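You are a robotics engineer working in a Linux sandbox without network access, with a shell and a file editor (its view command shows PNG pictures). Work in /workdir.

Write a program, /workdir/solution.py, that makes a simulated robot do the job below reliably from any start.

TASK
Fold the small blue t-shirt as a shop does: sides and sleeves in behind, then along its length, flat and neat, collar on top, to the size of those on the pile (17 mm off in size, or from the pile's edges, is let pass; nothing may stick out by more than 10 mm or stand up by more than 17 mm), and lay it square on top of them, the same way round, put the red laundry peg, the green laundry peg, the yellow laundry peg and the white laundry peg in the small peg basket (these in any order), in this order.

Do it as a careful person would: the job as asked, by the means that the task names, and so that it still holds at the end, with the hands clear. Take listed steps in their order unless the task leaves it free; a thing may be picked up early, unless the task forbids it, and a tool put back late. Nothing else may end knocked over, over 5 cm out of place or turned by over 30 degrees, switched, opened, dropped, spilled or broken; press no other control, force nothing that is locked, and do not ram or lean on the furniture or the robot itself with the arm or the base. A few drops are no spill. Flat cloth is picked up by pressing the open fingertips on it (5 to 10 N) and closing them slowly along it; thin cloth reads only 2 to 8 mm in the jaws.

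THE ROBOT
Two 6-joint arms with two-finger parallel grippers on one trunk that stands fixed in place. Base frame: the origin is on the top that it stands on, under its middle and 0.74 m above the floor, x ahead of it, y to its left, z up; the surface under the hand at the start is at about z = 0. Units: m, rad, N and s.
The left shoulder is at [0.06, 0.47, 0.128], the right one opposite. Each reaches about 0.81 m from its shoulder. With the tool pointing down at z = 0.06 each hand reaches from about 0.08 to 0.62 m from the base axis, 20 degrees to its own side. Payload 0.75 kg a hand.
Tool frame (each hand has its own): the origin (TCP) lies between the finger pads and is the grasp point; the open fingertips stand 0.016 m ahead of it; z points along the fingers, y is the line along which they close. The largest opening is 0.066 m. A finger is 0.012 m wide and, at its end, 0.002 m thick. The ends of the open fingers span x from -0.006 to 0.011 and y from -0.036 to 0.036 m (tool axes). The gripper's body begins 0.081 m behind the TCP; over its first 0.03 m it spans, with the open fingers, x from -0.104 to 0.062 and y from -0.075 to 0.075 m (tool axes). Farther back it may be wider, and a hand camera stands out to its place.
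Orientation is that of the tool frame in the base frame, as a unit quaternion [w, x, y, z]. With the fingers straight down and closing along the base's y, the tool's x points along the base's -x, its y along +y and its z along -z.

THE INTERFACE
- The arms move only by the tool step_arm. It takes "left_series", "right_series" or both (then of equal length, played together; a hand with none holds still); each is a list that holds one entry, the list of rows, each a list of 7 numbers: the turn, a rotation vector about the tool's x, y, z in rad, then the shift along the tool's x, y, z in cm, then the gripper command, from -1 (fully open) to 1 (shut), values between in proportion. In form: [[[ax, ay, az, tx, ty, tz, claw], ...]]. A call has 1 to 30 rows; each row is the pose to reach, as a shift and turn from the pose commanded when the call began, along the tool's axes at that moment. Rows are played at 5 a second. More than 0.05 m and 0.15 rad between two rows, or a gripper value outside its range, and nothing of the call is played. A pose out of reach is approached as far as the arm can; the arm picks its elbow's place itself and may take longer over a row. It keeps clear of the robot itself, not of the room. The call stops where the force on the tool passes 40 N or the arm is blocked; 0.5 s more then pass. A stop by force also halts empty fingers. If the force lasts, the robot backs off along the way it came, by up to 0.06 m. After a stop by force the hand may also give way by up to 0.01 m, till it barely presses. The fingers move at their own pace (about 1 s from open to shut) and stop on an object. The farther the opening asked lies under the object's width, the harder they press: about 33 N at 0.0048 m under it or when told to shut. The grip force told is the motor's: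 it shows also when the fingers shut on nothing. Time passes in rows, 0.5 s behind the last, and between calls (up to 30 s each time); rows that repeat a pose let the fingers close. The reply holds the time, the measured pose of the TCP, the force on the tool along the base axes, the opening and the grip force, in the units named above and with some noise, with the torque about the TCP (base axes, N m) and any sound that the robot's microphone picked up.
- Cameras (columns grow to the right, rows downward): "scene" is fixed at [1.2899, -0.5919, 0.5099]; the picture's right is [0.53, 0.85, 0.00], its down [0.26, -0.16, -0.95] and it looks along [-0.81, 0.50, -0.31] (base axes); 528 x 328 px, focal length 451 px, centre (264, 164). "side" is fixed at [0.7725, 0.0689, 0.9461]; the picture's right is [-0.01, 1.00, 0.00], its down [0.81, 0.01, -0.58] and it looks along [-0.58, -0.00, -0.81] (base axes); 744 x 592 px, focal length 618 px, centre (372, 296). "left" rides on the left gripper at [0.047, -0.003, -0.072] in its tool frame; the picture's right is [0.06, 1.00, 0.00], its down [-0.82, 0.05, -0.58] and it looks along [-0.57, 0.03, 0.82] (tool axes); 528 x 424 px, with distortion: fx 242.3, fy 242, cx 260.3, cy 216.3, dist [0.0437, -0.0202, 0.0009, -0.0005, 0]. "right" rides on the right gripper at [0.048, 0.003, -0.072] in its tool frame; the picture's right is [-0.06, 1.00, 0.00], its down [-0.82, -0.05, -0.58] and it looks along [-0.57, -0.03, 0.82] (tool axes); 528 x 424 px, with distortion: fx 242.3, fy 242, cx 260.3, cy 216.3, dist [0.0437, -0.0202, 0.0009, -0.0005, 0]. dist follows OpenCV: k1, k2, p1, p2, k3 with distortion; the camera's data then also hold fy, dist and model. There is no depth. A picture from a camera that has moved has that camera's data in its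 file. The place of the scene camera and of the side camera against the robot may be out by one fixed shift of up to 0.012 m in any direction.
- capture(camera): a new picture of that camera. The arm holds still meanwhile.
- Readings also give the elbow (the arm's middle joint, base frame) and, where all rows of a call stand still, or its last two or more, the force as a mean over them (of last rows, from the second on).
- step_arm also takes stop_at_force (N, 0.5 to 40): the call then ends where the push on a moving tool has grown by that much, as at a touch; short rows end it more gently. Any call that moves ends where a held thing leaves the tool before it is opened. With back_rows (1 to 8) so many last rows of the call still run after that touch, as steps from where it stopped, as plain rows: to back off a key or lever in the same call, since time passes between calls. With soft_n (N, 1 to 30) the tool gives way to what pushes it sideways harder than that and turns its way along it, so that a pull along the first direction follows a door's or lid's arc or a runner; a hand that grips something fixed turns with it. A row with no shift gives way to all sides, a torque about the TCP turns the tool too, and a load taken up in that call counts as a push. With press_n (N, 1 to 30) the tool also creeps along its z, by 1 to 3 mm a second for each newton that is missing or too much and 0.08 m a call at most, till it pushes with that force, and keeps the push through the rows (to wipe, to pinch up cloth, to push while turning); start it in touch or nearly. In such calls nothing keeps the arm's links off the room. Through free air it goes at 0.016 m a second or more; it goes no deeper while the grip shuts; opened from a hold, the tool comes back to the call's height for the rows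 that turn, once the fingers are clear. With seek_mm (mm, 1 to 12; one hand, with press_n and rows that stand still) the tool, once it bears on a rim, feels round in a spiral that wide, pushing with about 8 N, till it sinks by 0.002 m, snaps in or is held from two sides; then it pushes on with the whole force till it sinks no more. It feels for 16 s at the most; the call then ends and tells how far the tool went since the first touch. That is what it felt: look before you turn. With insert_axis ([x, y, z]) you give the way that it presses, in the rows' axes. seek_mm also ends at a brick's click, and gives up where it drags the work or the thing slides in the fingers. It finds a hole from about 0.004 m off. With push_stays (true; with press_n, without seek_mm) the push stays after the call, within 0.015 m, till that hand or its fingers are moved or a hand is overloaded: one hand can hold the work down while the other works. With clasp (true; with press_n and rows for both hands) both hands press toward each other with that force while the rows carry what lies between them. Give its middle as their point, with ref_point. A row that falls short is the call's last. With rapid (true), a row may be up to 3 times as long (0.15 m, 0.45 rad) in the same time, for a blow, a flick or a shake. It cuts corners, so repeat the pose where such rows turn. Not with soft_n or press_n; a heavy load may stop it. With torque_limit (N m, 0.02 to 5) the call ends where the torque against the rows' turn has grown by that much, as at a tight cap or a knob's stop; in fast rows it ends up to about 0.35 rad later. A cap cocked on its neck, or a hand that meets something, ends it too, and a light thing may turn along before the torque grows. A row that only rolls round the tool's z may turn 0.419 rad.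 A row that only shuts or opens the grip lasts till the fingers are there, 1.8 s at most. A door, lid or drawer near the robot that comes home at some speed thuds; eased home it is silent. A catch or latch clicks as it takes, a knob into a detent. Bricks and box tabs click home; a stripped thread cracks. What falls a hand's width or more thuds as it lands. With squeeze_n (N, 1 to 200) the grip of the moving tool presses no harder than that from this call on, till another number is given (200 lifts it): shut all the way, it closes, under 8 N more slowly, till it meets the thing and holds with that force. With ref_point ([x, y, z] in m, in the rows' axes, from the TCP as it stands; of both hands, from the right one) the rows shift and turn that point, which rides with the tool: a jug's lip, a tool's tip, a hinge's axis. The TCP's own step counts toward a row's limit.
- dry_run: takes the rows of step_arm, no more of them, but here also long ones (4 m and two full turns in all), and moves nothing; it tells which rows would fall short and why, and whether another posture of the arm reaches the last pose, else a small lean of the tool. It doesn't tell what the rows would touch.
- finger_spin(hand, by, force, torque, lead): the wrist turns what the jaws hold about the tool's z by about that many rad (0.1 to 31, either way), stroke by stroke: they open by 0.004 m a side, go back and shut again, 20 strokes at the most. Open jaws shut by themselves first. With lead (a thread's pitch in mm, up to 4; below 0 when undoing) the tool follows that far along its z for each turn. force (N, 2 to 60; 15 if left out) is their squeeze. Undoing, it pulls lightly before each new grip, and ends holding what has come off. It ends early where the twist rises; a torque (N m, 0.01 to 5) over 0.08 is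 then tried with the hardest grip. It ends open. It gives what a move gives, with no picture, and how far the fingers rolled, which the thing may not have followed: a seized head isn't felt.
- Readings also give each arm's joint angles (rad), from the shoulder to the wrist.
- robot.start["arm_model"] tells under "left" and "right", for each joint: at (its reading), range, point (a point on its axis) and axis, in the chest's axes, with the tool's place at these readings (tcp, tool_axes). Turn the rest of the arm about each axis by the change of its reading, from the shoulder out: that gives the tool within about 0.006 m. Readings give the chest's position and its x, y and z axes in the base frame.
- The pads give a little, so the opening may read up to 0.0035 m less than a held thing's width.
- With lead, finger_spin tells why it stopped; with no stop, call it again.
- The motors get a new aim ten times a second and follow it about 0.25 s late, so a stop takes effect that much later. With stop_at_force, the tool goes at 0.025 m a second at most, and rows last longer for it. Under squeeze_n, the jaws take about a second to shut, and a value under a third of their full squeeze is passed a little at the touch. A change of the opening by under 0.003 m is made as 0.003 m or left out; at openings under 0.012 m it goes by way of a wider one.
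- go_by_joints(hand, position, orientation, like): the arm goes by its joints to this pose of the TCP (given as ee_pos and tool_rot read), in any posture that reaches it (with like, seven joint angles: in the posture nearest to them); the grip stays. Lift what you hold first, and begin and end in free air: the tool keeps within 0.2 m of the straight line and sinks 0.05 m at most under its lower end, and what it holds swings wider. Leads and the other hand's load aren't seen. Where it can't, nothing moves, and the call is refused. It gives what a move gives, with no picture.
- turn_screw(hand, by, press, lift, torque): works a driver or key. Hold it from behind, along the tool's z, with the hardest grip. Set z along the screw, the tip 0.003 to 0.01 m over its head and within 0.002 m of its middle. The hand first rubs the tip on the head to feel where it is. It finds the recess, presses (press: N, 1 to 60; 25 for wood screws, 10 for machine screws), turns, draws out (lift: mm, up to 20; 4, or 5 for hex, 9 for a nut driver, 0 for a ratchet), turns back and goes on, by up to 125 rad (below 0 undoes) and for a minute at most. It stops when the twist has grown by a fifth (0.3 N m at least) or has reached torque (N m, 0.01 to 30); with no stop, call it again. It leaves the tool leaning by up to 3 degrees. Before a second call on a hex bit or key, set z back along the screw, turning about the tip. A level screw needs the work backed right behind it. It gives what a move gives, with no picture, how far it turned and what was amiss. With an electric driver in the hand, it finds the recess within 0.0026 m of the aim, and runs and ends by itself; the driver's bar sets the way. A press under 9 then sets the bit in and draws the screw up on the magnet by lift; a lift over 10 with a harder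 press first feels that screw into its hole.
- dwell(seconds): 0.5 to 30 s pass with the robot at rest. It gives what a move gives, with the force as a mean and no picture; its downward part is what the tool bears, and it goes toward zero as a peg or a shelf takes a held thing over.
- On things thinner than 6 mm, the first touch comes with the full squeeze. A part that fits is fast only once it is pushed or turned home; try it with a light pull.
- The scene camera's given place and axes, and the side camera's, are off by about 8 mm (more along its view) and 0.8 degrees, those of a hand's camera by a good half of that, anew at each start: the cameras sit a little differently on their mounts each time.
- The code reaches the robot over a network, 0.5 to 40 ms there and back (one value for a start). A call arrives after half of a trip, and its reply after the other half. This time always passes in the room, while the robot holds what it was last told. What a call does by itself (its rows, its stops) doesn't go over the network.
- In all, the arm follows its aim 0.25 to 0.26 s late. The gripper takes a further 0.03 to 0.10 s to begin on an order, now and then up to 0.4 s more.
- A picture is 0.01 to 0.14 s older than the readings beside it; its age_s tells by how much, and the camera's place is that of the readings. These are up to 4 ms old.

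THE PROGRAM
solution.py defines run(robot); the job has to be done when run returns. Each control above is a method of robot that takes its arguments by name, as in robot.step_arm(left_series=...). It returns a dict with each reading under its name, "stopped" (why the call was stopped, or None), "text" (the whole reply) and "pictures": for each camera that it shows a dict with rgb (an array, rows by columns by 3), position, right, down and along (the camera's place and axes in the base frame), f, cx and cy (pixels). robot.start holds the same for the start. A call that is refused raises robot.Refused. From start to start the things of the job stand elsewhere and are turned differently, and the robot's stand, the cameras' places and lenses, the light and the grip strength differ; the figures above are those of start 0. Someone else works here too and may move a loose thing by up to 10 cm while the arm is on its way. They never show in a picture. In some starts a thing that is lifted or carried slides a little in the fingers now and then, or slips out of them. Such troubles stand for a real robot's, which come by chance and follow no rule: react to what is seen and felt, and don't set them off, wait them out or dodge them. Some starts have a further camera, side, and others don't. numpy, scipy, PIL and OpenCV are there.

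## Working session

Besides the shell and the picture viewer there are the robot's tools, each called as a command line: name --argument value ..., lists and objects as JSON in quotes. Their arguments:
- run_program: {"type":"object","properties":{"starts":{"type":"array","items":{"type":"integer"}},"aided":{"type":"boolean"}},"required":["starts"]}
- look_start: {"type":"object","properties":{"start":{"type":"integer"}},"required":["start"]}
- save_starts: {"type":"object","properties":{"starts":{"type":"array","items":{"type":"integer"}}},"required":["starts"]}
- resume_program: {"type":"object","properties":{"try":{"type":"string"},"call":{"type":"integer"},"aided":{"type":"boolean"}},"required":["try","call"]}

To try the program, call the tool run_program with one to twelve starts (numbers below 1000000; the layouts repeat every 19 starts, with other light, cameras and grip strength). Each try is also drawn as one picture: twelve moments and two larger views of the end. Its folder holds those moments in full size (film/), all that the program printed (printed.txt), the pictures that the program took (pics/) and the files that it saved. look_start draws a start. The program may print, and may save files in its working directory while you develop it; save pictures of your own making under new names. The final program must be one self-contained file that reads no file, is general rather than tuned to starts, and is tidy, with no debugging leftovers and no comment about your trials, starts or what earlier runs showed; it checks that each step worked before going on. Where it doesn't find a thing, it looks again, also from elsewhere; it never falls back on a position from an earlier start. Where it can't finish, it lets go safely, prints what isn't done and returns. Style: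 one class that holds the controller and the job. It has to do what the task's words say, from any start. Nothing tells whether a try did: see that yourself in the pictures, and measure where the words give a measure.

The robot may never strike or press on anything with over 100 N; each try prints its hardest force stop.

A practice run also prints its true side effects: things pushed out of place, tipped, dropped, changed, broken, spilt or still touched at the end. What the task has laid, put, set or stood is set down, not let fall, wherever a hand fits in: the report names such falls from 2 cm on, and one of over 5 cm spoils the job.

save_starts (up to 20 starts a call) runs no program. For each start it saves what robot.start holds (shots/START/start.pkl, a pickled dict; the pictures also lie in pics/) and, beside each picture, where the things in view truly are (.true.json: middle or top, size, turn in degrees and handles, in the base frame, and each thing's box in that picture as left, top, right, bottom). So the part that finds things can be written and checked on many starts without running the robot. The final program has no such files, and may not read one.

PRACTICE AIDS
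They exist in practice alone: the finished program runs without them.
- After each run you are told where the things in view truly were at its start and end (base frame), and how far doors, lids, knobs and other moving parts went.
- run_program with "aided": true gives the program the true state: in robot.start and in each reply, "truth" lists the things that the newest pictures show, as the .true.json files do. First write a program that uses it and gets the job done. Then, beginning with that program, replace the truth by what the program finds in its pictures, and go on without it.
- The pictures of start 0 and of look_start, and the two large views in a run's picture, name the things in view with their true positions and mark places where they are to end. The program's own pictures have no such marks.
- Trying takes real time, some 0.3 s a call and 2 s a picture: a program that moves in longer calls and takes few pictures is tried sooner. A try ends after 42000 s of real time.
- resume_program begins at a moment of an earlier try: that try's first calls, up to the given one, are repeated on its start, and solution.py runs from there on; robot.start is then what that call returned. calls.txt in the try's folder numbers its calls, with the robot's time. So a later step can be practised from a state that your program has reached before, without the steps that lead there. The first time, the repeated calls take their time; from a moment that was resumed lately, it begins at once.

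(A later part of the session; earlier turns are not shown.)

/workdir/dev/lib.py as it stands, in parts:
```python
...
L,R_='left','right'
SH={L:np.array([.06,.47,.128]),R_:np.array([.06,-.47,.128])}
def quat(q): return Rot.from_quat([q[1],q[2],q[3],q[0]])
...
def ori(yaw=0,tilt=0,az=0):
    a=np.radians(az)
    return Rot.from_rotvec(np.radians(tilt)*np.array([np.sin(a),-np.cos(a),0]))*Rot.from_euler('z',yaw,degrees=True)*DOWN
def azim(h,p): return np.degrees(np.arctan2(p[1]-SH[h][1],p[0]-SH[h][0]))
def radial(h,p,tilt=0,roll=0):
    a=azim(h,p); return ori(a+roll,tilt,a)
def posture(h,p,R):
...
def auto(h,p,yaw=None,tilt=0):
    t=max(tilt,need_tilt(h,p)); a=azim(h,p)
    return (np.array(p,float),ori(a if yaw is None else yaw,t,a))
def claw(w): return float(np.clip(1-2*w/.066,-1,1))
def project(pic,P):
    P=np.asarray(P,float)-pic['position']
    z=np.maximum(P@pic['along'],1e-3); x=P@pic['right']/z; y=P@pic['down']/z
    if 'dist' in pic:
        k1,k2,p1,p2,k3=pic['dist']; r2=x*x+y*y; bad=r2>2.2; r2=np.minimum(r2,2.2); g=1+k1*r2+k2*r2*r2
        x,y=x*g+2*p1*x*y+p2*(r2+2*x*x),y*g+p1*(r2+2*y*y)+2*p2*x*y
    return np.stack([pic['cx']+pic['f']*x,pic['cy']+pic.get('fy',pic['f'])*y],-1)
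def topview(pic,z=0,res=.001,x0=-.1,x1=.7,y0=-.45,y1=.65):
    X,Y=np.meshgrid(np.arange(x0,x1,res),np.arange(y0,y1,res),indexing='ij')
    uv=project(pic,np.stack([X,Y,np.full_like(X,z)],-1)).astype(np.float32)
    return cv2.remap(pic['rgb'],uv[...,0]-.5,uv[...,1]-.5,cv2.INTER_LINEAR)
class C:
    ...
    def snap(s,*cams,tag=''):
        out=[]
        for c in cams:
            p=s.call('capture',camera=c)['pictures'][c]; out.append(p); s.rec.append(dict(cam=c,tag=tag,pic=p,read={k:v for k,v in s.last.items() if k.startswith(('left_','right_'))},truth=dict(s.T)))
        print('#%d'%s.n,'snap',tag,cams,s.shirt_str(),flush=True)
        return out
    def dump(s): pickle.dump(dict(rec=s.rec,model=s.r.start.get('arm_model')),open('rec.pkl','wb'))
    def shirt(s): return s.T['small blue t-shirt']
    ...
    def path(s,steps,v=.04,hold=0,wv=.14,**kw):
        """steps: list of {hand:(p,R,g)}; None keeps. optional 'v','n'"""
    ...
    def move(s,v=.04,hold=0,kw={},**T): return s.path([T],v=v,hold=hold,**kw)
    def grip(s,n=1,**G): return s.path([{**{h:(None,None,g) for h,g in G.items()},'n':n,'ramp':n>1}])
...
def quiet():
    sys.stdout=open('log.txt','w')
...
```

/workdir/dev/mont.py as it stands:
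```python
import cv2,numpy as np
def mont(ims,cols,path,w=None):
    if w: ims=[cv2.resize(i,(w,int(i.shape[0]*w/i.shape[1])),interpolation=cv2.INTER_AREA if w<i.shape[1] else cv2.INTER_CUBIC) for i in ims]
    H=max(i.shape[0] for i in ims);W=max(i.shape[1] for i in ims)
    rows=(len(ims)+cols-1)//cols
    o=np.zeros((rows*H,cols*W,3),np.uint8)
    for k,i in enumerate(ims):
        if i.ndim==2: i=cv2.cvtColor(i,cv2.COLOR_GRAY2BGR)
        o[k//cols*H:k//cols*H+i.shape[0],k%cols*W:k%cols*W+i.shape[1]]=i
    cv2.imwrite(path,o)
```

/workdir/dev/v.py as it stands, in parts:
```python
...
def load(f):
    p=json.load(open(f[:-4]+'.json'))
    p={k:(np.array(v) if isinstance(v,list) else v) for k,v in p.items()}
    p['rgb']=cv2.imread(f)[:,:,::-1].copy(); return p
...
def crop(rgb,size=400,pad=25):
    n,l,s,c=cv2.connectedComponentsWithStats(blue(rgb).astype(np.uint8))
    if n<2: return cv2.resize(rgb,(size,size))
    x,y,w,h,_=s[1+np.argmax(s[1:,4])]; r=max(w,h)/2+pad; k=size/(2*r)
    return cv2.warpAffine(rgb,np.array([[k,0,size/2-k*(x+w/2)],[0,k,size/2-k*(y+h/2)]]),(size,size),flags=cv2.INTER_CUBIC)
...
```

View /workdir/dev/a.png

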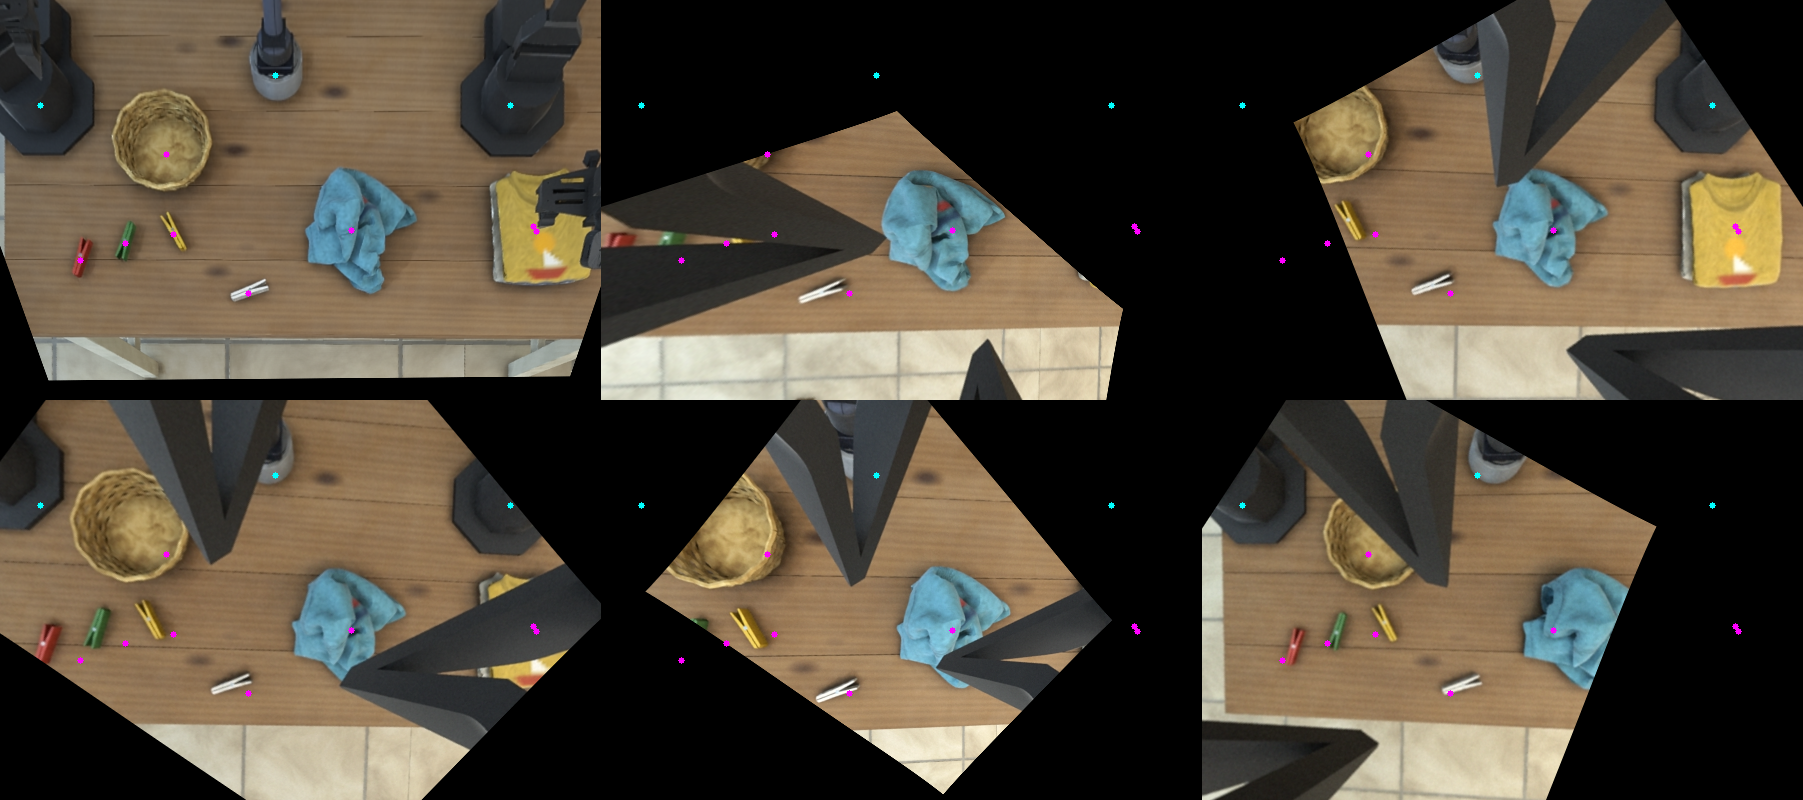

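```bash
cd /workdir; cat > dev/ba.py <<'E'
import sys; sys.path.insert(0,'/workdir/dev')
from lib import *
from scipy.optimize import least_squares
from scipy.sparse import lil_matrix
def moved(p,x):
    q=dict(p); R=Rot.from_rotvec(x[:3])
    for k in('right','down','along'): q[k]=R.apply(p[k])
    q['position']=p['position']+x[3:6]; return q
def rays(p,uv):
    uv=np.asarray(uv,float).reshape(-1,1,2)
    K=np.array([[p['f'],0,p['cx']],[0,p.get('fy',p['f']),p['cy']],[0,0,1]])
    n=cv2.undistortPoints(uv,K,np.array(p.get('dist',np.zeros(5)),float)).reshape(-1,2)
    d=n[:,:1]*p['right']+n[:,1:]*p['down']+p['along']; return d/np.linalg.norm(d,axis=1,keepdims=True)
def onplane(p,uv,z=0):
    d=rays(p,uv); return p['position']+d*((z-p['position'][2])/d[:,2:])
res=.0015;x0,x1,y0,y1=-.2,.55,-.62,.75
def feats(p):
    t=topview(p,0,res,x0,x1,y0,y1); hsv=cv2.cvtColor(cv2.GaussianBlur(t,(0,0),1.5),cv2.COLOR_RGB2HSV)
    ok=((hsv[...,2]>75)|(hsv[...,1]>80)&(hsv[...,2]>30)).astype(np.uint8); ok=cv2.erode(ok,np.ones((13,13)))
    g=cv2.cvtColor(t,cv2.COLOR_RGB2GRAY); s=cv2.SIFT_create(contrastThreshold=.008,edgeThreshold=12)
    kp={(round(k.pt[0],1),round(k.pt[1],1)):k for k in s.detect(g,ok) if k.size>2.5}.values()
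    kp=[cv2.KeyPoint(*k.pt,k.size,0,k.response,k.octave) for k in kp]
    kp,de=s.compute(g,kp)
    if de is None: return np.zeros((0,3)),np.zeros((0,2)),np.zeros((0,128))
    P=np.array([[x0+k.pt[1]*res,y0+k.pt[0]*res,0] for k in kp]); de=np.sqrt(de/de.sum(1,keepdims=True))
    return P,project(p,P),de
def pegs(p,T):
    out={}
    hsv=cv2.cvtColor(p['rgb'],cv2.COLOR_RGB2HSV); h,s,v=[hsv[...,i].astype(int) for i in range(3)]
    M=dict(red=((h<6)|(h>172))&(s>130)&(v>60),green=(h>45)&(h<80)&(s>70)&(v>40),yellow=(h>19)&(h<32)&(s>150)&(v>110),white=(s<45)&(v>170))
    for n,m in M.items():
        t=T.get(n+' laundry peg')
        if not t: continue
        m=cv2.morphologyEx(m.astype(np.uint8),cv2.MORPH_CLOSE,np.ones((5,5))); k,l=cv2.connectedComponents(m)
        for i in range(1,k):
            y,x=np.nonzero(l==i)
            if len(x)<40 or len(x)>6000: continue
            P=onplane(p,np.c_[x,y]+.5,.011)[:,:2]; c,(a,b),_=cv2.minAreaRect((P*1000).astype(np.float32)); c=np.array(c)/1000
            if 70<max(a,b)<100 and 12<min(a,b)<32 and np.linalg.norm(c-t['centre'][:2])<.07: out[n]=(np.r_[t['centre'][:2],.011],project(p,np.r_[c,.011]))
    return out
def solve(run):
    D=pickle.load(open(f'/workdir/runs/{run}/rec.pkl','rb')); d=D['rec']
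    V=[r for r in d if r['cam'] in(L,R_)]+[d[0]]; T=d[-1]['truth']
    pics=[r['pic'] for r in V]; X=np.zeros((len(V),6))
    for it,gate in enumerate((.09,.03)):
        cur=[moved(p,x) for p,x in zip(pics,X)]
        F=[feats(p) for p in cur]; I=[];J=[];A=[];B=[]
        for i in range(len(V)):
            for j in range(i):
                if len(F[i][0])<5 or len(F[j][0])<5: continue
                S=F[i][2]@F[j][2].T; S[np.linalg.norm(F[i][0][:,None]-F[j][0][None],axis=2)>gate]=0
                b=S.argmax(1); a=np.arange(len(b)); s=np.sort(S,1); ok=(S.argmax(0)[b]==a)&(s[:,-1]>.88)&((1-s[:,-1])<.6*(1-s[:,-2]))
                a,b=a[ok],b[ok]
                if len(a)<5: continue
                if len(a)>25: k=np.random.permutation(len(a))[:25];a,b=a[k],b[k]
                I+=[i]*len(a);J+=[j]*len(a);A.append(rays(pics[i],F[i][1][a]));B.append(rays(pics[j],F[j][1][b]))
        I,J,A,B=np.array(I),np.array(J),np.vstack(A),np.vstack(B); C0=np.array([p['position'] for p in pics])
        G=[(i,P,rays(pics[i],uv)[0]) for i,p in enumerate(cur) for P,uv in pegs(p,T).values()]
        GI=np.array([g[0] for g in G]);GP=np.array([g[1] for g in G]);GR=np.array([g[2] for g in G])
        Pq=C0[I]+X[I,3:]; a=Rot.from_rotvec(X[I,:3]).apply(A); Pq=Pq-a*Pq[:,2:]/a[:,2:]
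        flat=np.ones(len(I),bool)
        for n,t in T.items(): flat&=np.linalg.norm(Pq[:,:2]-t['centre'][:2],axis=1)>(.05 if 'laundry' in n else .17)
        for c_,r in(((0,0),.12),((.06,.47),.17),((.06,-.47),.17)): flat&=np.linalg.norm(Pq[:,:2]-c_,axis=1)>r
        flat&=(Pq[:,0]<.49)&(Pq[:,1]>-.52)&(Pq[:,0]>-.15)
        def f(x):
            x=x.reshape(-1,6); R=Rot.from_rotvec(x[:,:3]); Cc=C0+x[:,3:]
            a=R[I].apply(A);b=R[J].apply(B); n=np.cross(a,b); base=Cc[I]-Cc[J]
            e=(n*base).sum(1)/np.sqrt((np.cross(a,base)**2).sum(1)+(np.cross(b,base)**2).sum(1)+1e-6)/.003
            pl=(Cc[I]-a*Cc[I,2:]/a[:,2:]-Cc[J]+b*Cc[J,2:]/b[:,2:])[:,:2]/.002*flat[:,None]
            g=R[GI].apply(GR); u=GP-Cc[GI]; ge=(u/np.linalg.norm(u,axis=1,keepdims=True)-g)/.003
            return np.r_[e,pl.ravel(),ge.ravel(),(x[:,:3]/.15).ravel(),(x[:,3:]/.03).ravel()]
        for sc in((8,2) if it==0 else (1,)): X=least_squares(f,X.ravel(),loss='cauchy',f_scale=sc,x_scale=.01,max_nfev=25).x.reshape(-1,6)
        r=f(X.ravel()); print(run,len(I),flat.sum(),len(G),np.median(abs(r[:len(I)])),flush=True)
    cnt=np.bincount(np.r_[I,J],weights=np.tile(abs(r[:len(I)])<1.5,2),minlength=len(V))
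    pickle.dump(dict(V=[{**v,'pic':{k:w for k,w in v['pic'].items() if k!='rgb'}} for v in V],X=X,cnt=cnt,I=I,J=J,A=A,B=B,flat=flat,GI=GI,GP=GP,GR=GR),open(f'/workdir/dev/ba_{run}.pkl','wb'))
    return V,X,cnt
def show(run):
    D=pickle.load(open(f'/workdir/dev/ba_{run}.pkl','rb'))
    for v,x,n in zip(D['V'],D['X'],D['cnt']):
        h=v['cam']
        if h not in SH: print(h,np.degrees(x[:3]),x[3:]*1000); continue
        tcp=np.array(v['read'][h+'_ee_pos']); Z=Rot.from_euler('z',-azim(h,tcp),degrees=True)
        t=v['pic']['position']+x[3:]+Rot.from_rotvec(x[:3]).apply(tcp-v['pic']['position'])-tcp
        print(h[0],int(n),np.round(np.array(v['read'][h+'_joint angles'])[[1,3,4,5,6]],1),'rot',np.round(Z.apply(np.degrees(x[:3])),1),'tcp',np.round(Z.apply(t)*1000))
if __name__=='__main__':
    for r in sys.argv[1:]: solve(r)
E
export OMP_NUM_THREADS=1; time (python3 dev/ba.py 005_start0 005_start19 005_start38 & python3 dev/ba.py 005_start3 005_start6; wait); cd dev; python3 -c "
from ba import *
show('005_start0')"
```

```text
005_start3 8185 1587 35 0.052654560515184634
005_start0 10544 3644 58 0.0002468800804235903Traceback (most recent call last):
  File "/workdir/dev/ba.py", line 86, in <module>
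    for r in sys.argv[1:]: solve(r)
                           ~~~~~^^^
  File "/workdir/dev/ba.py", line 57, in solve
    I,J,A,B=np.array(I),np.array(J),np.vstack(A),np.vstack(B); C0=np.array([p['position'] for p in pics])
                                    ~~~~~~~~~^^^
    return _nx.concatenate(arrs, 0, dtype=dtype, casting=casting)
           ~~~~~~~~~~~~~~~^^^^^^^^^^^^^^^^^^^^^^^^^^^^^^^^^^^^^^^
ValueError: need at least one array to concatenate
Traceback (most recent call last):
  File "/workdir/dev/ba.py", line 86, in <module>
    for r in sys.argv[1:]: solve(r)
                           ~~~~~^^^
  File "/workdir/dev/ba.py", line 57, in solve
    I,J,A,B=np.array(I),np.array(J),np.vstack(A),np.vstack(B); C0=np.array([p['position'] for p in pics])
                                    ~~~~~~~~~^^^
ValueError: need at least one array to concatenate

real	0m59.805s
user	1m32.588s
sys	0m3.562s
Traceback (most recent call last):
  File "<string>", line 3, in <module>
    show('005_start0')
    ~~~~^^^^^^^^^^^^^^
  File "/workdir/dev/ba.py", line 78, in show
    D=pickle.load(open(f'/workdir/dev/ba_{run}.pkl','rb'))
                  ~~~~^^^^^^^^^^^^^^^^^^^^^^^^^^^^^^^^^^^
FileNotFoundError: [Errno 2] No such file or directory: '/workdir/dev/ba_005_start0.pkl'
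```

```bash
cd /workdir; python3 - <<'E'
s=open('dev/ba.py').read()
s=s.replace("""            pl=(Cc[I]-a*Cc[I,2:]/a[:,2:]-Cc[J]+b*Cc[J,2:]/b[:,2:])[:,:2]/.002*flat[:,None]""","""            u=Cc[I]-a*Cc[I,2:]/a[:,2:]-Cc[J]; pl=(u/np.linalg.norm(u,axis=1,keepdims=True)-b)[:,:2]/.005*flat[:,None]""")
s=s.replace("+1e-6)/.003","+1e-12)/.003").replace("if len(a)>25: k=np.random.permutation(len(a))[:25]","if len(a)>14: k=np.random.permutation(len(a))[:14]")
s=s.replace("/.003\n            return","/.0015\n            return").replace("(x[:,3:]/.03)","(x[:,3:]/.008)")
s=s.replace("""        for sc in((8,2) if it==0 else (1,)): X=least_squares(f,X.ravel(),loss='cauchy',f_scale=sc,x_scale=.01,max_nfev=25).x.reshape(-1,6)
""","""        x=X.ravel().copy()
        for sc in((30,15,8,4,2,1.5) if it==0 else (4,2,1,1,1,1,1)):
            r=f(x); w=1/(1+(r/sc)**2); w[-len(x):]=1; w[-len(x)-3*len(G):-len(x)]=1/(1+(r[-len(x)-3*len(G):-len(x)]/sc/3)**2)
            Jm=np.stack([(f(x+1e-6*e)-r)/1e-6 for e in np.eye(len(x))],1); x-=np.linalg.solve(Jm.T@(Jm*w[:,None]),Jm.T@(w*r))
        X=x.reshape(-1,6)
""")
open('dev/ba.py','w').write(s)
E
export OMP_NUM_THREADS=1; time (python3 dev/ba.py 005_start0 005_start19 005_start38 & python3 dev/ba.py 005_start3 005_start6; wait); cd dev; python3 -c "
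from ba import *
show('005_start0')"
```

```text
005_start3 5374 1110 35 0.7647487113832961
005_start3 5717 1644 33 0.7574943712996518
005_start0 6360 2178 58 0.6343014921073453
005_start0 6564 2759 63 0.53134750135272
005_start6 6530 1955 59 0.6456910566398546
005_start19 6431 2226 35 0.6816068973119287
005_start19 6605 2712 41 0.5842496721221119
005_start6 6835 2534 59 0.6198810438534245
005_start38 6478 2210 54 0.6536688308890356
005_start38 6753 2518 60 0.579029443045342
l 105 [-0.1  1.7 -0.   1.5  0. ] rot [3.9 1.6 0.2] tcp [-6.  0. -5.]
r 310 [-0.2  1.3  0.   2.   0.6] rot [-2.6  1.9  1.9] tcp [ 1. -4. -0.]
l 359 [ 0.1  1.2 -0.   1.8  0. ] rot [3.4 2.1 1.5] tcp [-1.  4. -5.]
l 324 [ 0.3  1.3 -0.   1.6  0. ] rot [3.4 2.2 0.4] tcp [-1.  6. -5.]
l 182 [ 0.   1.9 -0.   1.5  0. ] rot [ 3.6  2.2 -0.7] tcp [ 0.  7. -1.]
l 313 [-0.1  1.4 -0.   1.6  1.2] rot [2.9 1.8 1. ] tcp [ 0.  6. -5.]
l 318 [ 0.3  1.3 -0.   1.4  1.7] rot [3.3 1.6 0.3] tcp [-1.  4. -5.]
l 367 [-0.1  1.2 -0.   1.5  2.9] rot [2.7 1.7 2.1] tcp [ 4.  6. -8.]
l 376 [-0.1  1.6 -0.   1.1  2.9] rot [3.1 1.6 0.8] tcp [ 3.  4. -7.]
l 356 [ 0.2  1.5 -0.   0.8  2.9] rot [ 3.   1.7 -0.2] tcp [ 2.  1. -8.]
l 315 [-0.4  1.7 -0.   1.4  2.9] rot [3.2 1.2 1.4] tcp [-0.  2. -7.]
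l 170 [ 0.3  1.5 -0.   1.4  2.9] rot [3.7 1.6 0. ] tcp [ 0.  4. -4.]
l 338 [ 0.1  1.2 -0.   1.7 -1.4] rot [3.8 2.  1.4] tcp [-1.  4. -5.]
l 338 [ 0.1  1.  -0.   1.5 -2.9] rot [3.1 1.4 2.3] tcp [ 0.  3. -8.]
l 358 [-0.1  1.7 -0.   0.9 -2.9] rot [3.2 1.8 0. ] tcp [ 3.  3. -7.]
l 315 [ 0.3  1.4 -0.   1.4 -1. ] rot [ 3.8  2.2 -0.1] tcp [-0.  6. -4.]
l 246 [ 0.2  1.7 -0.   0.8  0. ] rot [ 2.6  2.2 -1.1] tcp [ 0.  3. -8.]
r 339 [0.1 1.2 0.  1.8 0. ] rot [-3.   1.5  2.3] tcp [-4. -5. -3.]
r 333 [ 0.3  1.3 -0.   1.6  0. ] rot [-2.8  1.5  3.3] tcp [-5. -6. -4.]
r 265 [ 0.   1.9 -0.   1.5  0. ] rot [-2.2  1.7  4. ] tcp [-3. -9.  1.]
r 332 [-0.1  1.5 -0.   1.6  1.2] rot [-2.8  1.8  2.7] tcp [ 1. -4. -2.]
r 292 [ 0.3  1.3 -0.   1.4  1.7] rot [-3.5  1.1  3.3] tcp [-1.  1. -5.]
r 312 [-0.1  1.2 -0.   1.5  2.9] rot [-4.   1.9  1.3] tcp [ 9. -2. -4.]
r 345 [-0.1  1.6 -0.   1.1  2.9] rot [-4.7  1.7  2.3] tcp [ 6.  0. -3.]
r 324 [ 0.2  1.5 -0.   0.8  2.9] rot [-4.6  1.6  3.1] tcp [ 5.  4. -4.]
r 308 [-0.4  1.7  0.   1.4  2.9] rot [-4.4  1.   1.9] tcp [ 4. -0. -2.]
r 225 [ 0.3  1.5 -0.   1.4  2.9] rot [-3.9  1.2  3.6] tcp [ 3. -0. -3.]
r 308 [ 0.1  1.2 -0.   1.7 -1.4] rot [-3.3  1.9  2.4] tcp [ 3. -8. -4.]
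r 323 [ 0.1  1.  -0.   1.5 -2.9] rot [-4.3  1.8  1.3] tcp [ 8. -1. -3.]
r 333 [-0.1  1.7 -0.   0.9 -2.9] rot [-4.4  1.9  3.1] tcp [ 7. -2. -3.]
r 318 [ 0.3  1.4 -0.   1.4 -1.1] rot [-3.2  1.9  3.6] tcp [-1. -9. -2.]
r 267 [ 0.2  1.7 -0.   0.8 -0. ] rot [-3.7  1.3  4.1] tcp [-5. -3. -8.]
side [-0.137 -0.071  0.61 ] [-1.943  3.83   3.417]
real	2m16.674s
user	3m34.204s
sys	0m12.900s
```

```bash
cd /workdir/dev; cat > t2.py <<'E'
from ba import *
M=pickle.load(open('../shots/0/start.pkl','rb'))['arm_model']
def chain(h,q):
    m=M[h]; R=Rot.identity(); t=np.zeros(3); ax=[];pt=[]
    for a,p,d in zip(m['axis'],m['point'],np.array(q)-m['at']):
        a=np.array(a,float);p=np.array(p,float)
        if not a.any(): continue
        ax.append(R.apply(a)); pt.append(R.apply(p)+t+[0,0,.128])
        r=Rot.from_rotvec(a*d); t=t+R.apply(p-r.apply(p)); R=R*r
    return np.array(ax),np.array(pt),R.apply(m['tcp'])+t+[0,0,.128]
def basis(v,mode):
    h=v['cam']; ax,pt,tcp=chain(h,v['read'][h+'_joint angles']); c=v['pic']['position']; T=quat(v['read'][h+'_tool_rot']).as_matrix()
    J=np.array([np.r_[a,np.cross(a,c-p)] for a,p in zip(ax,pt)])
    cols=list(J); sig=[.03]*6
    mass=[(pt[1]+pt[2])/2,(pt[2]+pt[4])/2,pt[4]*.55+tcp*.45]; ms=[.8,.9,.9]
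    tau=[sum(m*np.cross(p-pt[j],[0,0,-9.8])@ax[j] for k,(p,m) in enumerate(zip(mass,ms)) if k>=min(j-1,2)) for j in range(6)]
    if 'g' in mode:
        for j in(1,2,4): cols.append(J[j]*tau[j]); sig.append(.01)
    if 'b' in mode:
        for e in np.eye(3): cols.append(np.r_[0,0,0,e]); sig.append(.01)
    if 'r' in mode:
        for e in np.eye(3): cols.append(np.r_[e,np.cross(e,c-SH[h])]); sig.append(.02)
    for e in T.T: cols.append(np.r_[0,0,0,e]); sig.append(.004 if 'm' not in mode else .02)
    for e in T.T: cols.append(np.r_[e,0,0,0]); sig.append(.007 if 'm' not in mode else .05)
    return np.array(cols).T,np.array(sig)
if __name__=='__main__':
  for mode in('','g','gb','gbrm'):
    print('mode',mode)
    for s in(0,19,38,3,6):
        D=pickle.load(open(f'ba_005_start{s}.pkl','rb'))
        for h in SH:
            K=[i for i,v in enumerate(D['V']) if v['cam']==h and D['cnt'][i]>150]
            W=np.r_[[1/.003]*3,[1/.001]*3]
            A=np.vstack([basis(D['V'][i],mode)[0]*W[:,None] for i in K]); sig=basis(D['V'][K[0]],mode)[1]; b=(D['X'][K]*W).ravel()
            x=np.linalg.solve(A.T@A+np.diag(1/sig**2),A.T@b); r=(A@x-b).reshape(-1,6)/W
            print(s,h[0],'res %.2f deg %.1f mm'%(np.degrees(np.sqrt((r[:,:3]**2).mean())),1000*np.sqrt((r[:,3:]**2).mean())),np.round(x*1000).astype(int) if mode in('g','gbrm') else '')
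E
python3 t2.py
```

```text
mode 
0 l res 0.12 deg 1.4 mm 
0 r res 0.20 deg 1.4 mm 
19 l res 0.14 deg 1.1 mm 
19 r res 0.20 deg 1.7 mm 
38 l res 0.18 deg 1.8 mm 
38 r res 0.15 deg 1.1 mm 
3 l res 0.18 deg 1.2 mm 
3 r res 0.22 deg 2.0 mm 
6 l res 0.19 deg 1.3 mm 
6 r res 0.24 deg 1.6 mm 
mode g
0 l res 0.13 deg 1.3 mm [ 18  24 -33 -65  35  24  -1   3   1   0   1   3   5   6  -1]
0 r res 0.20 deg 1.4 mm [ 17  32 -11 -55  18 -38  -1  -1   1   4  -2  -2  -5   1  -2]
19 l res 0.13 deg 1.1 mm [ 20  13 -24 -71  33  33   0   2   4  -4   3   2   7   0  -2]
19 r res 0.20 deg 1.7 mm [ 21  20 -35 -58  28 -26   0   3   2   7  -3  -9  -4   6  -1]
38 l res 0.19 deg 1.7 mm [ 21  26 -33 -70  34  35   0   2   2  -2   1   0   4   3  -2]
38 r res 0.15 deg 1.0 mm [ 16  30 -18 -56  15 -33  -1   2   0   2   1  -6  -7   2  -2]
3 l res 0.15 deg 1.2 mm [  9 -15   5 -24  10 -12   1   0  14   1   0   4   5   9   1]
3 r res 0.22 deg 2.0 mm [-28 -23  25  95 -13  48   0  -1   0  -9   0  10  -7  -6   3]
6 l res 0.19 deg 1.3 mm [ 12   4  -7 -31   4 -81   0   0   4  -7   2   6   6   3   4]
6 r res 0.24 deg 1.6 mm [-12  11   2   7  12 -18  -1  -1  -4  -4  -2   0   5   2  -1]
mode gb
0 l res 0.11 deg 0.9 mm 
0 r res 0.19 deg 1.3 mm 
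19 l res 0.12 deg 0.8 mm 
19 r res 0.19 deg 1.4 mm 
38 l res 0.17 deg 1.0 mm 
38 r res 0.14 deg 0.9 mm 
3 l res 0.14 deg 0.9 mm 
3 r res 0.21 deg 1.4 mm 
6 l res 0.18 deg 1.0 mm 
6 r res 0.15 deg 1.2 mm 
mode gbrm
0 l res 0.11 deg 0.8 mm [  9  -7 -10 -60  36   6   0   1   0   2  -5  -3  10   3  -4   0   0   2   4   6 -14]
0 r res 0.19 deg 1.2 mm [ 13  15   1 -52  13  -8  -1  -1   4   2  -1   4 -11   3   6   4  -4   0  -6   2 -28]
19 l res 0.11 deg 0.7 mm [ 11 -11  -7 -65  33   8   1   1   4   2  -3  -1  10   1  -5  -4   2   3   6   0 -23]
19 r res 0.18 deg 1.3 mm [ 14  -3  -4 -50  23 -10   0   1   0   5   3   0  -9  -3   6   7  -4  -9  -4   6 -17]
38 l res 0.16 deg 1.0 mm [ 13 -13   3 -65  38  10   1   0   1   6  -8  -4   3  -4  -6  -1   0  -1   4   3 -24]
38 r res 0.14 deg 0.9 mm [ 14  21  -4 -54  12 -11  -1   1   1   3   0   2  -1  -4   6   2   0  -5  -7   2 -20]
3 l res 0.14 deg 0.8 mm [  0  -3   7 -24  -1  -6   1   1  20  -6   0   8  -8  -3   0   0   1   9   3  11  15]
3 r res 0.22 deg 1.3 mm [-14  -2   1  92 -18  17   0   2   5  -2  -7   8   5  -2  -6 -10   2  16  -8  -6  42]
6 l res 0.16 deg 0.9 mm [  8 -16  19 -35   7 -21   2  -1   4   3  -8  -3 -15  -5  -3  -6   6   6   6   2  66]
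6 r res 0.11 deg 0.8 mm [  5 -10   4 -10  17  -2   0  -1  -2   5   0  -2   6  13   2  -4  -3   0   2   1   1]
```

```bash
cd /workdir
cat >> dev/lib.py <<'E'
def near_yaw(h,p,yaw,pref=0):
    a=azim(h,p)+pref; return a+(yaw-a+90)%180-90
def grasp_ori(h,p,yaw,lim=.565):
    """closing axis horizontal along yaw+90; tilt about it as needed"""
    a=azim(h,p); az=yaw if np.cos(np.radians(yaw-a))>0 else yaw+180
    for t in range(0,61,3):
        R=ori(yaw,t,az)
        if posture(h,p,R)['d']<lim: return R
    return None
def tipz(R): return float(-R.apply([0,0,.016])[2])
def pinch(c,G,w=.04,press=5,z=0.,ramp=5,hover=.08):
    """G: {hand:(xy,yaw)}"""
    P={}
    for h,(xy,yaw) in G.items():
        p=np.array([xy[0],xy[1],z+.016]); yaw=near_yaw(h,p,yaw); R=grasp_ori(h,p,yaw)
        while R is None:
            yaw+=5*np.sign(azim(h,p)-yaw); R=grasp_ori(h,p,yaw)
        P[h]=(np.array([xy[0],xy[1],z])-R.apply([0,0,.014]),R)
    c.path([{h:(p+[0,0,hover],R,claw(w)) for h,(p,R) in P.items()},{**{h:(p+[0,0,.004 if press else -.002],) for h,(p,R) in P.items()},'v':.025}])
    if press:
        c.path([{**{h:() for h in P},'n':3},{**{h:(None,None,1) for h in P},'n':ramp,'ramp':True},{**{h:() for h in P},'n':1}],press_n=press)
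    else: c.path([{**{h:(None,None,1) for h in P},'n':ramp,'ramp':True}],hold=1)
def clear_pegs(c):
    slots=[np.array([x,y]) for y in(-.46,-.39) for x in(.44,.34,.24)]
    pegs={n:np.array(t['centre'][:2]) for n,t in c.T.items() if 'laundry' in n}
    for n in sorted(pegs,key=lambda n:-pegs[n][1]):
        if pegs[n][1]<-.3: continue
        free=[s for s in slots if all(np.linalg.norm(s-q)>.065 for m,q in pegs.items() if m!=n)]
        if not free: continue
        p=np.r_[pegs[n],.016]; yaw=near_yaw(R_,p,c.T[n]['yaw']); R=grasp_ori(R_,p,yaw,.59) or grasp_ori(R_,p,azim(R_,p))
        c.path([{R_:(p+[0,0,.12],R,claw(.05))},{R_:(p,),'v':.03}]); c.grip(right=1)
        q=np.r_[free[0],.018]; pegs[n]=free[0]
        c.path([{R_:(p+[0,0,.1],)},{R_:(q+[0,0,.1],ori(0))},{R_:(q,),'v':.03}]); c.grip(right=claw(.04)); c.move(right=(q+[0,0,.15],))
def OC(c): return np.array(c.shirt()['own_corners'])
def unit(v): v=np.array(v,float); return v/np.linalg.norm(v)
def ang(v): return np.degrees(np.arctan2(v[1],v[0]))
def overview(c,tag=''):
    c.move(left=([.3,.15,.42],radial(L,[.3,.15],35,165),-1),right=auto(R_,[.25,-.35,.25]),hold=1)
    c.snap(L,'side',tag=tag)
E
cat > solution.py <<'E'
import sys; sys.path.insert(0,'/workdir/dev')
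from lib import *
def run(robot):
    quiet()
    c=C(robot); c.snap('side','scene'); k=c.start//19
    c.move(left=auto(L,[.3,.35,.25])); clear_pegs(c)
    oc=OC(c); cen=np.array(c.shirt()['centre']); th=ang(oc[3]-cen)+49.4
    g=oc[3,:2]+Rot.from_euler('z',th,degrees=True).apply([.003,-.006,0])[:2]
    kw=[dict(press=0),dict(press=5),dict(press=3,ramp=3),dict(press=5,w=.03)][k%4]
    pinch(c,{L:(g,th-30)},**kw)
    c.path([{L:([g[0],g[1],.2],)},{L:auto(L,[.33,.0,.56],tilt=80)},{L:auto(L,[.35,-.08,.5],tilt=80),'n':5}],hold=1)
    c.snap('side',tag='hang')
    c.path([{L:auto(L,[.35,0.02,.36],tilt=50)},{L:auto(L,[.35,.33,.1],tilt=0)}])
    c.snap('side',tag='laid')
    oc=OC(c); g=oc[2,:2]+unit(oc[3,:2]-oc[2,:2])*.015
    pinch(c,{R_:(g,90)},**kw)
    c.snap('side')
    sp=.215
    c.path([{L:auto(L,[.33,.26,.25],tilt=30),R_:auto(R_,[.33,-.12,.25],tilt=30)},{L:auto(L,[.3,sp,.48],tilt=70),R_:auto(R_,[.3,-sp,.48],tilt=70)}],hold=3)
    c.snap('side','scene',tag='spread')
    c.path([{L:auto(L,[.16,sp,.42],tilt=55),R_:auto(R_,[.16,-sp,.42],tilt=55)},{L:auto(L,[.22,sp,.25],tilt=30),R_:auto(R_,[.22,-sp,.25],tilt=30)},{L:auto(L,[.48,sp,.04],tilt=10),R_:auto(R_,[.48,-sp,.04],tilt=10)}])
    c.grip(left=claw(.04),right=claw(.04))
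    c.path([{L:([.48,sp,.15],),R_:([.48,-sp,.15],)}])
    overview(c); c.dump()
E
```

```text
(no output)
```

run_program --starts '[11,30,49,68]' --aided true

```text
start 11: the program ran to its end; ended at 77 s after 36 calls; force stops 0; side effects: none; picture: runs/006_start11/film.png
truly, at the start (base frame, m): small blue t-shirt middle [0.278, 0.207, 0.033], its own corners (two of the hem, then the upper outer ends) [[0.253, 0.145, 0.002], [0.279, 0.166, 0.001], [0.284, 0.281, 0.001], [0.278, 0.123, 0.001]], the middle of its top edge [0.231, 0.176, 0.03], 21% lying open; red laundry peg middle [0.431, -0.376, 0.008], turned -166.0 degrees; small peg basket top [0.16, -0.257, 0.006], turned -103.0 degrees; green laundry peg middle [0.375, -0.272, 0.008], turned -67.0 degrees; yellow laundry peg middle [0.439, -0.156, 0.008], turned -151.0 degrees; white laundry peg middle [0.319, -0.145, 0.008], turned -82.0 degrees; small peg basket middle [0.16, -0.257, 0.027], turned 77.0 degrees
truly, at the end (base frame, m): small blue t-shirt middle [0.444, -0.046, 0.013], its own corners (two of the hem, then the upper outer ends) [[0.367, -0.099, 0.025], [0.401, -0.263, 0.002], [0.455, -0.221, 0.001], [0.48, 0.21, 0.024]], the middle of its top edge [0.401, 0.002, 0.002], 34% lying open; red laundry peg middle [0.431, -0.376, 0.008], turned -166.0 degrees; small peg basket top [0.16, -0.257, 0.006], turned -103.0 degrees; green laundry peg middle [0.237, -0.457, 0.008], turned 178.0 degrees; yellow laundry peg middle [0.342, -0.457, 0.008], turned 177.0 degrees; white laundry peg middle [0.431, -0.458, 0.008], turned 180.0 degrees; small peg basket middle [0.16, -0.257, 0.027], turned 77.0 degrees

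start 30: the program ran to its end; ended at 78 s after 36 calls; force stops 0; side effects: none; picture: runs/006_start30/film.png
truly, at the start (base frame, m): small blue t-shirt middle [0.278, 0.207, 0.033], its own corners (two of the hem, then the upper outer ends) [[0.253, 0.145, 0.002], [0.279, 0.166, 0.001], [0.284, 0.281, 0.001], [0.278, 0.123, 0.001]], the middle of its top edge [0.231, 0.176, 0.03], 21% lying open; red laundry peg middle [0.431, -0.376, 0.008], turned -166.0 degrees; small peg basket top [0.16, -0.257, 0.006], turned -103.0 degrees; green laundry peg middle [0.375, -0.272, 0.008], turned -67.0 degrees; yellow laundry peg middle [0.439, -0.156, 0.008], turned -151.0 degrees; white laundry peg middle [0.319, -0.145, 0.008], turned -82.0 degrees; small peg basket middle [0.16, -0.257, 0.027], turned 77.0 degrees
truly, at the end (base frame, m): small blue t-shirt middle [0.385, 0.001, 0.008], its own corners (two of the hem, then the upper outer ends) [[0.17, 0.147, 0.002], [0.206, -0.166, 0.004], [0.477, -0.23, 0.014], [0.464, 0.228, 0.022]], the middle of its top edge [0.416, 0.003, 0.002], 73% lying open; red laundry peg middle [0.431, -0.376, 0.008], turned -166.0 degrees; small peg basket top [0.16, -0.257, 0.006], turned -103.0 degrees; green laundry peg middle [0.239, -0.456, 0.008], turned 178.0 degrees; yellow laundry peg middle [0.341, -0.458, 0.008], turned 179.0 degrees; white laundry peg middle [0.432, -0.457, 0.008], turned 180.0 degrees; small peg basket middle [0.16, -0.257, 0.027], turned 77.0 degrees

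start 49: the program ran to its end; ended at 80 s after 36 calls; force stops 0; side effects: none; picture: runs/006_start49/film.png
truly, at the start (base frame, m): small blue t-shirt middle [0.278, 0.207, 0.033], its own corners (two of the hem, then the upper outer ends) [[0.253, 0.145, 0.002], [0.279, 0.166, 0.001], [0.284, 0.281, 0.001], [0.278, 0.123, 0.001]], the middle of its top edge [0.231, 0.176, 0.03], 21% lying open; red laundry peg middle [0.431, -0.376, 0.008], turned -166.0 degrees; small peg basket top [0.16, -0.257, 0.006], turned -103.0 degrees; green laundry peg middle [0.375, -0.272, 0.008], turned -67.0 degrees; yellow laundry peg middle [0.439, -0.156, 0.008], turned -151.0 degrees; white laundry peg middle [0.319, -0.145, 0.008], turned -82.0 degrees; folded yellow t-shirt middle [0.306, 0.459, 0.031], turned 108.0 degrees; folded cream t-shirt middle [0.297, 0.448, 0.01], turned 105.0 degrees; small peg basket middle [0.16, -0.257, 0.027], turned 77.0 degrees
truly, at the end (base frame, m): small blue t-shirt middle [0.457, 0.012, 0.017], its own corners (two of the hem, then the upper outer ends) [[0.463, 0.174, 0.036], [0.439, -0.085, 0.032], [0.479, -0.229, 0.001], [0.456, 0.213, 0.008]], the middle of its top edge [0.481, -0.007, 0.002], 33% lying open; red laundry peg middle [0.431, -0.376, 0.008], turned -166.0 degrees; small peg basket top [0.16, -0.257, 0.006], turned -103.0 degrees; green laundry peg middle [0.234, -0.452, 0.008], turned 177.0 degrees; yellow laundry peg middle [0.342, -0.457, 0.008], turned 175.0 degrees; white laundry peg middle [0.43, -0.459, 0.008], turned 179.0 degrees; small peg basket middle [0.16, -0.257, 0.027], turned 77.0 degrees

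start 68: the program ran to its end; ended at 84 s after 36 calls; force stops 0; side effects: none; picture: runs/006_start68/film.png
truly, at the start (base frame, m): small blue t-shirt middle [0.278, 0.207, 0.033], its own corners (two of the hem, then the upper outer ends) [[0.253, 0.145, 0.002], [0.279, 0.166, 0.001], [0.284, 0.281, 0.001], [0.278, 0.123, 0.001]], the middle of its top edge [0.231, 0.176, 0.03], 21% lying open; red laundry peg middle [0.431, -0.376, 0.008], turned -166.0 degrees; small peg basket top [0.16, -0.257, 0.006], turned -103.0 degrees; green laundry peg middle [0.375, -0.272, 0.008], turned -67.0 degrees; yellow laundry peg middle [0.439, -0.156, 0.008], turned -151.0 degrees; white laundry peg middle [0.319, -0.145, 0.008], turned -82.0 degrees; small peg basket middle [0.16, -0.257, 0.027], turned 77.0 degrees
truly, at the end (base frame, m): small blue t-shirt middle [0.359, 0.016, 0.007], its own corners (two of the hem, then the upper outer ends) [[0.406, -0.076, 0.017], [0.394, -0.231, 0.002], [0.133, -0.045, 0.004], [0.475, 0.213, 0.006]], the middle of its top edge [0.243, 0.149, 0.002], 74% lying open; red laundry peg middle [0.431, -0.376, 0.008], turned -166.0 degrees; small peg basket top [0.16, -0.257, 0.006], turned -103.0 degrees; green laundry peg middle [0.232, -0.455, 0.008], turned 177.0 degrees; yellow laundry peg middle [0.342, -0.457, 0.008], turned 177.0 degrees; white laundry peg middle [0.426, -0.456, 0.008], turned 178.0 degrees; small peg basket middle [0.16, -0.257, 0.027], turned 77.0 degrees
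```

```bash
cd /workdir; cat > dev/w.py <<'E'
# w.py size run-glob tag1,tag2.. : crops of recorded pictures, one row a run; tag:cam[:t]
import sys;sys.path.insert(0,'/workdir/dev')
from v import *
import pickle,re
size=int(sys.argv[1]); tags=sys.argv[3].split(','); ims=[]
runs=sorted([f for g in sys.argv[2].split(',') for f in glob.glob('/workdir/runs/'+g+'/rec.pkl')],key=lambda f:[int(x) for x in re.findall(r'\d+',f)])
for f in runs:
    rec=pickle.load(open(f,'rb'))['rec']
    for t in tags:
        tag,cam,*m=t.split(':'); r=[r for r in rec if r['tag']==tag and r['cam']==cam]
        if not r: ims.append(np.zeros((size,size,3),np.uint8)); continue
        p=r[-1]['pic']
        if m and m[0]=='t':
            res=.7/size; i=topview(p,.004,res,-.05,.65,-.3,.4)
            for x in np.arange(0,.65,.1):
                for y in np.arange(-.3,.4,.1): cv2.circle(i,(int((y+.3)/res),int((x+.05)/res)),1 if abs(y)>.01 else 2,(255,255,255),-1)
        elif m: i=cv2.resize(p['rgb'],(size,size*p['rgb'].shape[0]//p['rgb'].shape[1]),interpolation=cv2.INTER_AREA)
        else: i=crop(p['rgb'],size)
        i=i[:,:,::-1].copy(); cv2.putText(i,f[14:-8].replace('start','')+' '+tag,(3,14),0,.45,(0,0,255),1); ims.append(i)
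mont(ims,int(sys.argv[4]) if len(sys.argv)>4 else len(tags),'/workdir/dev/a.png')
E
for s in 11 30; do tail -n 38 runs/006_start$s/log.txt | cut -c1-190 | head -22; done; python3 dev/w.py 320 '006*' hang:side,laid:side,spread:side,spread:scene,:side:t
```

```text
#16 step_arm real 10.1 clock 36.6  
     r cmd [ 0.24  -0.46   0.018] err [1.8 0.2 4. ] F [1.0, -1.7, 11.6] w 0.0127 32.9 rot [ 0.5 -0.9  0.1]
#17 step_arm real 1.5 clock 37.8  
     r cmd [ 0.24  -0.46   0.018] err [1.6 0.8 2.3] F [2.1, -0.1, 5.1] w 0.0398 0.0 rot [ 0.5 -0.8  0.1]
#18 step_arm real 1.4 clock 39.1  
     r cmd [ 0.24  -0.46   0.168] err [ 0.5 -1.2 -6.8] F [0.8, 0.7, -5.9] w 0.0398 0.2 rot [0.5 0.3 0.1]
#19 step_arm real 11.5 clock 42.0  
     l cmd [0.276 0.116 0.012] err [ 2.4 -3.3  9. ] F [0.9, -1.2, 5.5] w 0.0401 0.1 rot [-1.2 -0.4  0.3]
#20 step_arm real 57.5 clock 44.6  
     l cmd [0.276 0.116 0.012] err [ 2.3 -3.   6.9] F [1.4, -1.8, 6.0] w 0.0031 31.9 rot [-1.2 -0.4  0.3]
#21 step_arm real 80.5 clock 49.7  
     l cmd [ 0.35 -0.08  0.5 ] err [-1.7  4.4  2.4] F [-6.9, 13.4, -8.2] w 0.0029 32.1 rot [ 0.5 -0.   0. ]
#22 snap hang ('side',) centre=[0.35,-0.099,0.227] top_z=0.507 own_corners=[[0.296,-0.146,0.172],[0.324,-0.121,0.015],[0.399,-0.097,0.023],[0.348,-0.092,0.493]] lies_open=0.12 neck=[0.348,-0
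#23 step_arm real 59.4 clock 53.7  
     l cmd [0.35 0.33 0.1 ] err [-0.5 -2.   7.4] F [1.2, -1.4, 2.8] w 0.0029 32.1 rot [-1.5 -0.9 -0.1]
#24 snap laid ('side',) centre=[0.349,0.124,0.025] top_z=0.107 own_corners=[[0.294,0.048,0.014],[0.323,-0.083,0.002],[0.404,-0.028,0.001],[0.344,0.334,0.096]] lies_open=0.36 neck=[0.33,0.156
#25 step_arm real 96.6 clock 59.5  
     r cmd [ 0.402 -0.015  0.012] err [ 3.2 -0.1  8.4] F [1.3, 3.0, 7.0] w 0.0398 0.2 rot [-0.2 -0.7 -0. ]
#26 step_arm real 61.0 clock 62.2  
     r cmd [ 0.402 -0.015  0.012] err [2.1 1.6 6.1] F [3.7, 5.0, 6.7] w 0.0043 28.4 rot [ 0.4 -0.6 -0.2]
#27 snap  ('side',) centre=[0.352,0.124,0.023] top_z=0.105 own_corners=[[0.301,0.045,0.013],[0.343,-0.081,0.002],[0.403,-0.029,0.001],[0.343,0.336,0.094]] lies_open=0.34 neck=[0.33,0.157,0.0
#28 step_arm real 86.8 clock 66.2  
#16 step_arm real 9.8 clock 36.4  
     r cmd [ 0.24  -0.46   0.018] err [5.5 1.3 5.2] F [1.3, 0.6, 5.1] w 0.0128 33.6 rot [ 0.2 -0.8  0.5]
#17 step_arm real 1.6 clock 37.5  
     r cmd [ 0.24  -0.46   0.018] err [5.1 1.1 3.8] F [0.1, -0.6, 5.3] w 0.0396 0.1 rot [ 0.2 -0.8  0.1]
#18 step_arm real 1.4 clock 38.8  
     r cmd [ 0.24  -0.46   0.168] err [-0.6 -0.3 -5.5] F [0.6, 1.1, -5.9] w 0.0396 0.0 rot [ 0.3  0.6 -0.1]
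#19 step_arm real 12.3 clock 41.8  
     l cmd [0.276 0.116 0.018] err [ 1.4 -1.7  9.2] F [0.7, -1.3, 4.9] w 0.04 0.1 rot [-1.  -0.4  0.1]
#20 step_arm real 67.9 clock 45.1  
     l cmd [0.276 0.116 0.018] err [ 1.2 -3.6  0.6] F [-2.3, 0.0, 10.5] w 0.0032 26.2 rot [-1.6 -0.5 -0. ]
#21 step_arm real 86.5 clock 50.2  
     l cmd [ 0.35 -0.08  0.5 ] err [  1.9  -3.1 -14.9] F [-7.7, 13.7, -8.0] w 0.0032 24.6 rot [1.9 0.6 0.1]
#22 snap hang ('side',) centre=[0.353,-0.107,0.211] top_z=0.49 own_corners=[[0.328,-0.2,0.163],[0.334,-0.125,0.002],[0.406,-0.088,0.009],[0.351,-0.099,0.476]] lies_open=0.13 neck=[0.44,-0.09
#23 step_arm real 60.8 clock 54.2  
     l cmd [0.35 0.33 0.1 ] err [-2.  -4.8 -0.1] F [-0.3, 0.2, 3.1] w 0.0032 25.1 rot [ 0.1 -0.5 -0.6]
#24 snap laid ('side',) centre=[0.34,0.121,0.02] top_z=0.101 own_corners=[[0.284,0.041,0.023],[0.314,-0.096,0.002],[0.411,-0.056,0.002],[0.344,0.331,0.09]] lies_open=0.43 neck=[0.376,0.16,0.
#25 step_arm real 96.7 clock 59.8  
     r cmd [ 0.408 -0.041  0.018] err [ 2.7 -0.9  7.5] F [3.1, 2.7, 4.1] w 0.0396 0.1 rot [-0.2 -0.3 -0.1]
#26 step_arm real 64.5 clock 63.1  
     r cmd [ 0.408 -0.041  0.018] err [ 2.   2.2 -1. ] F [0.1, 2.3, 11.5] w 0.0044 28.7 rot [ 0.6 -0.9  0.2]
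#27 snap  ('side',) centre=[0.341,0.122,0.019] top_z=0.099 own_corners=[[0.286,0.041,0.022],[0.316,-0.096,0.002],[0.404,-0.053,0.003],[0.343,0.332,0.088]] lies_open=0.42 neck=[0.376,0.162,0.
#28 step_arm real 64.7 clock 67.1  
```

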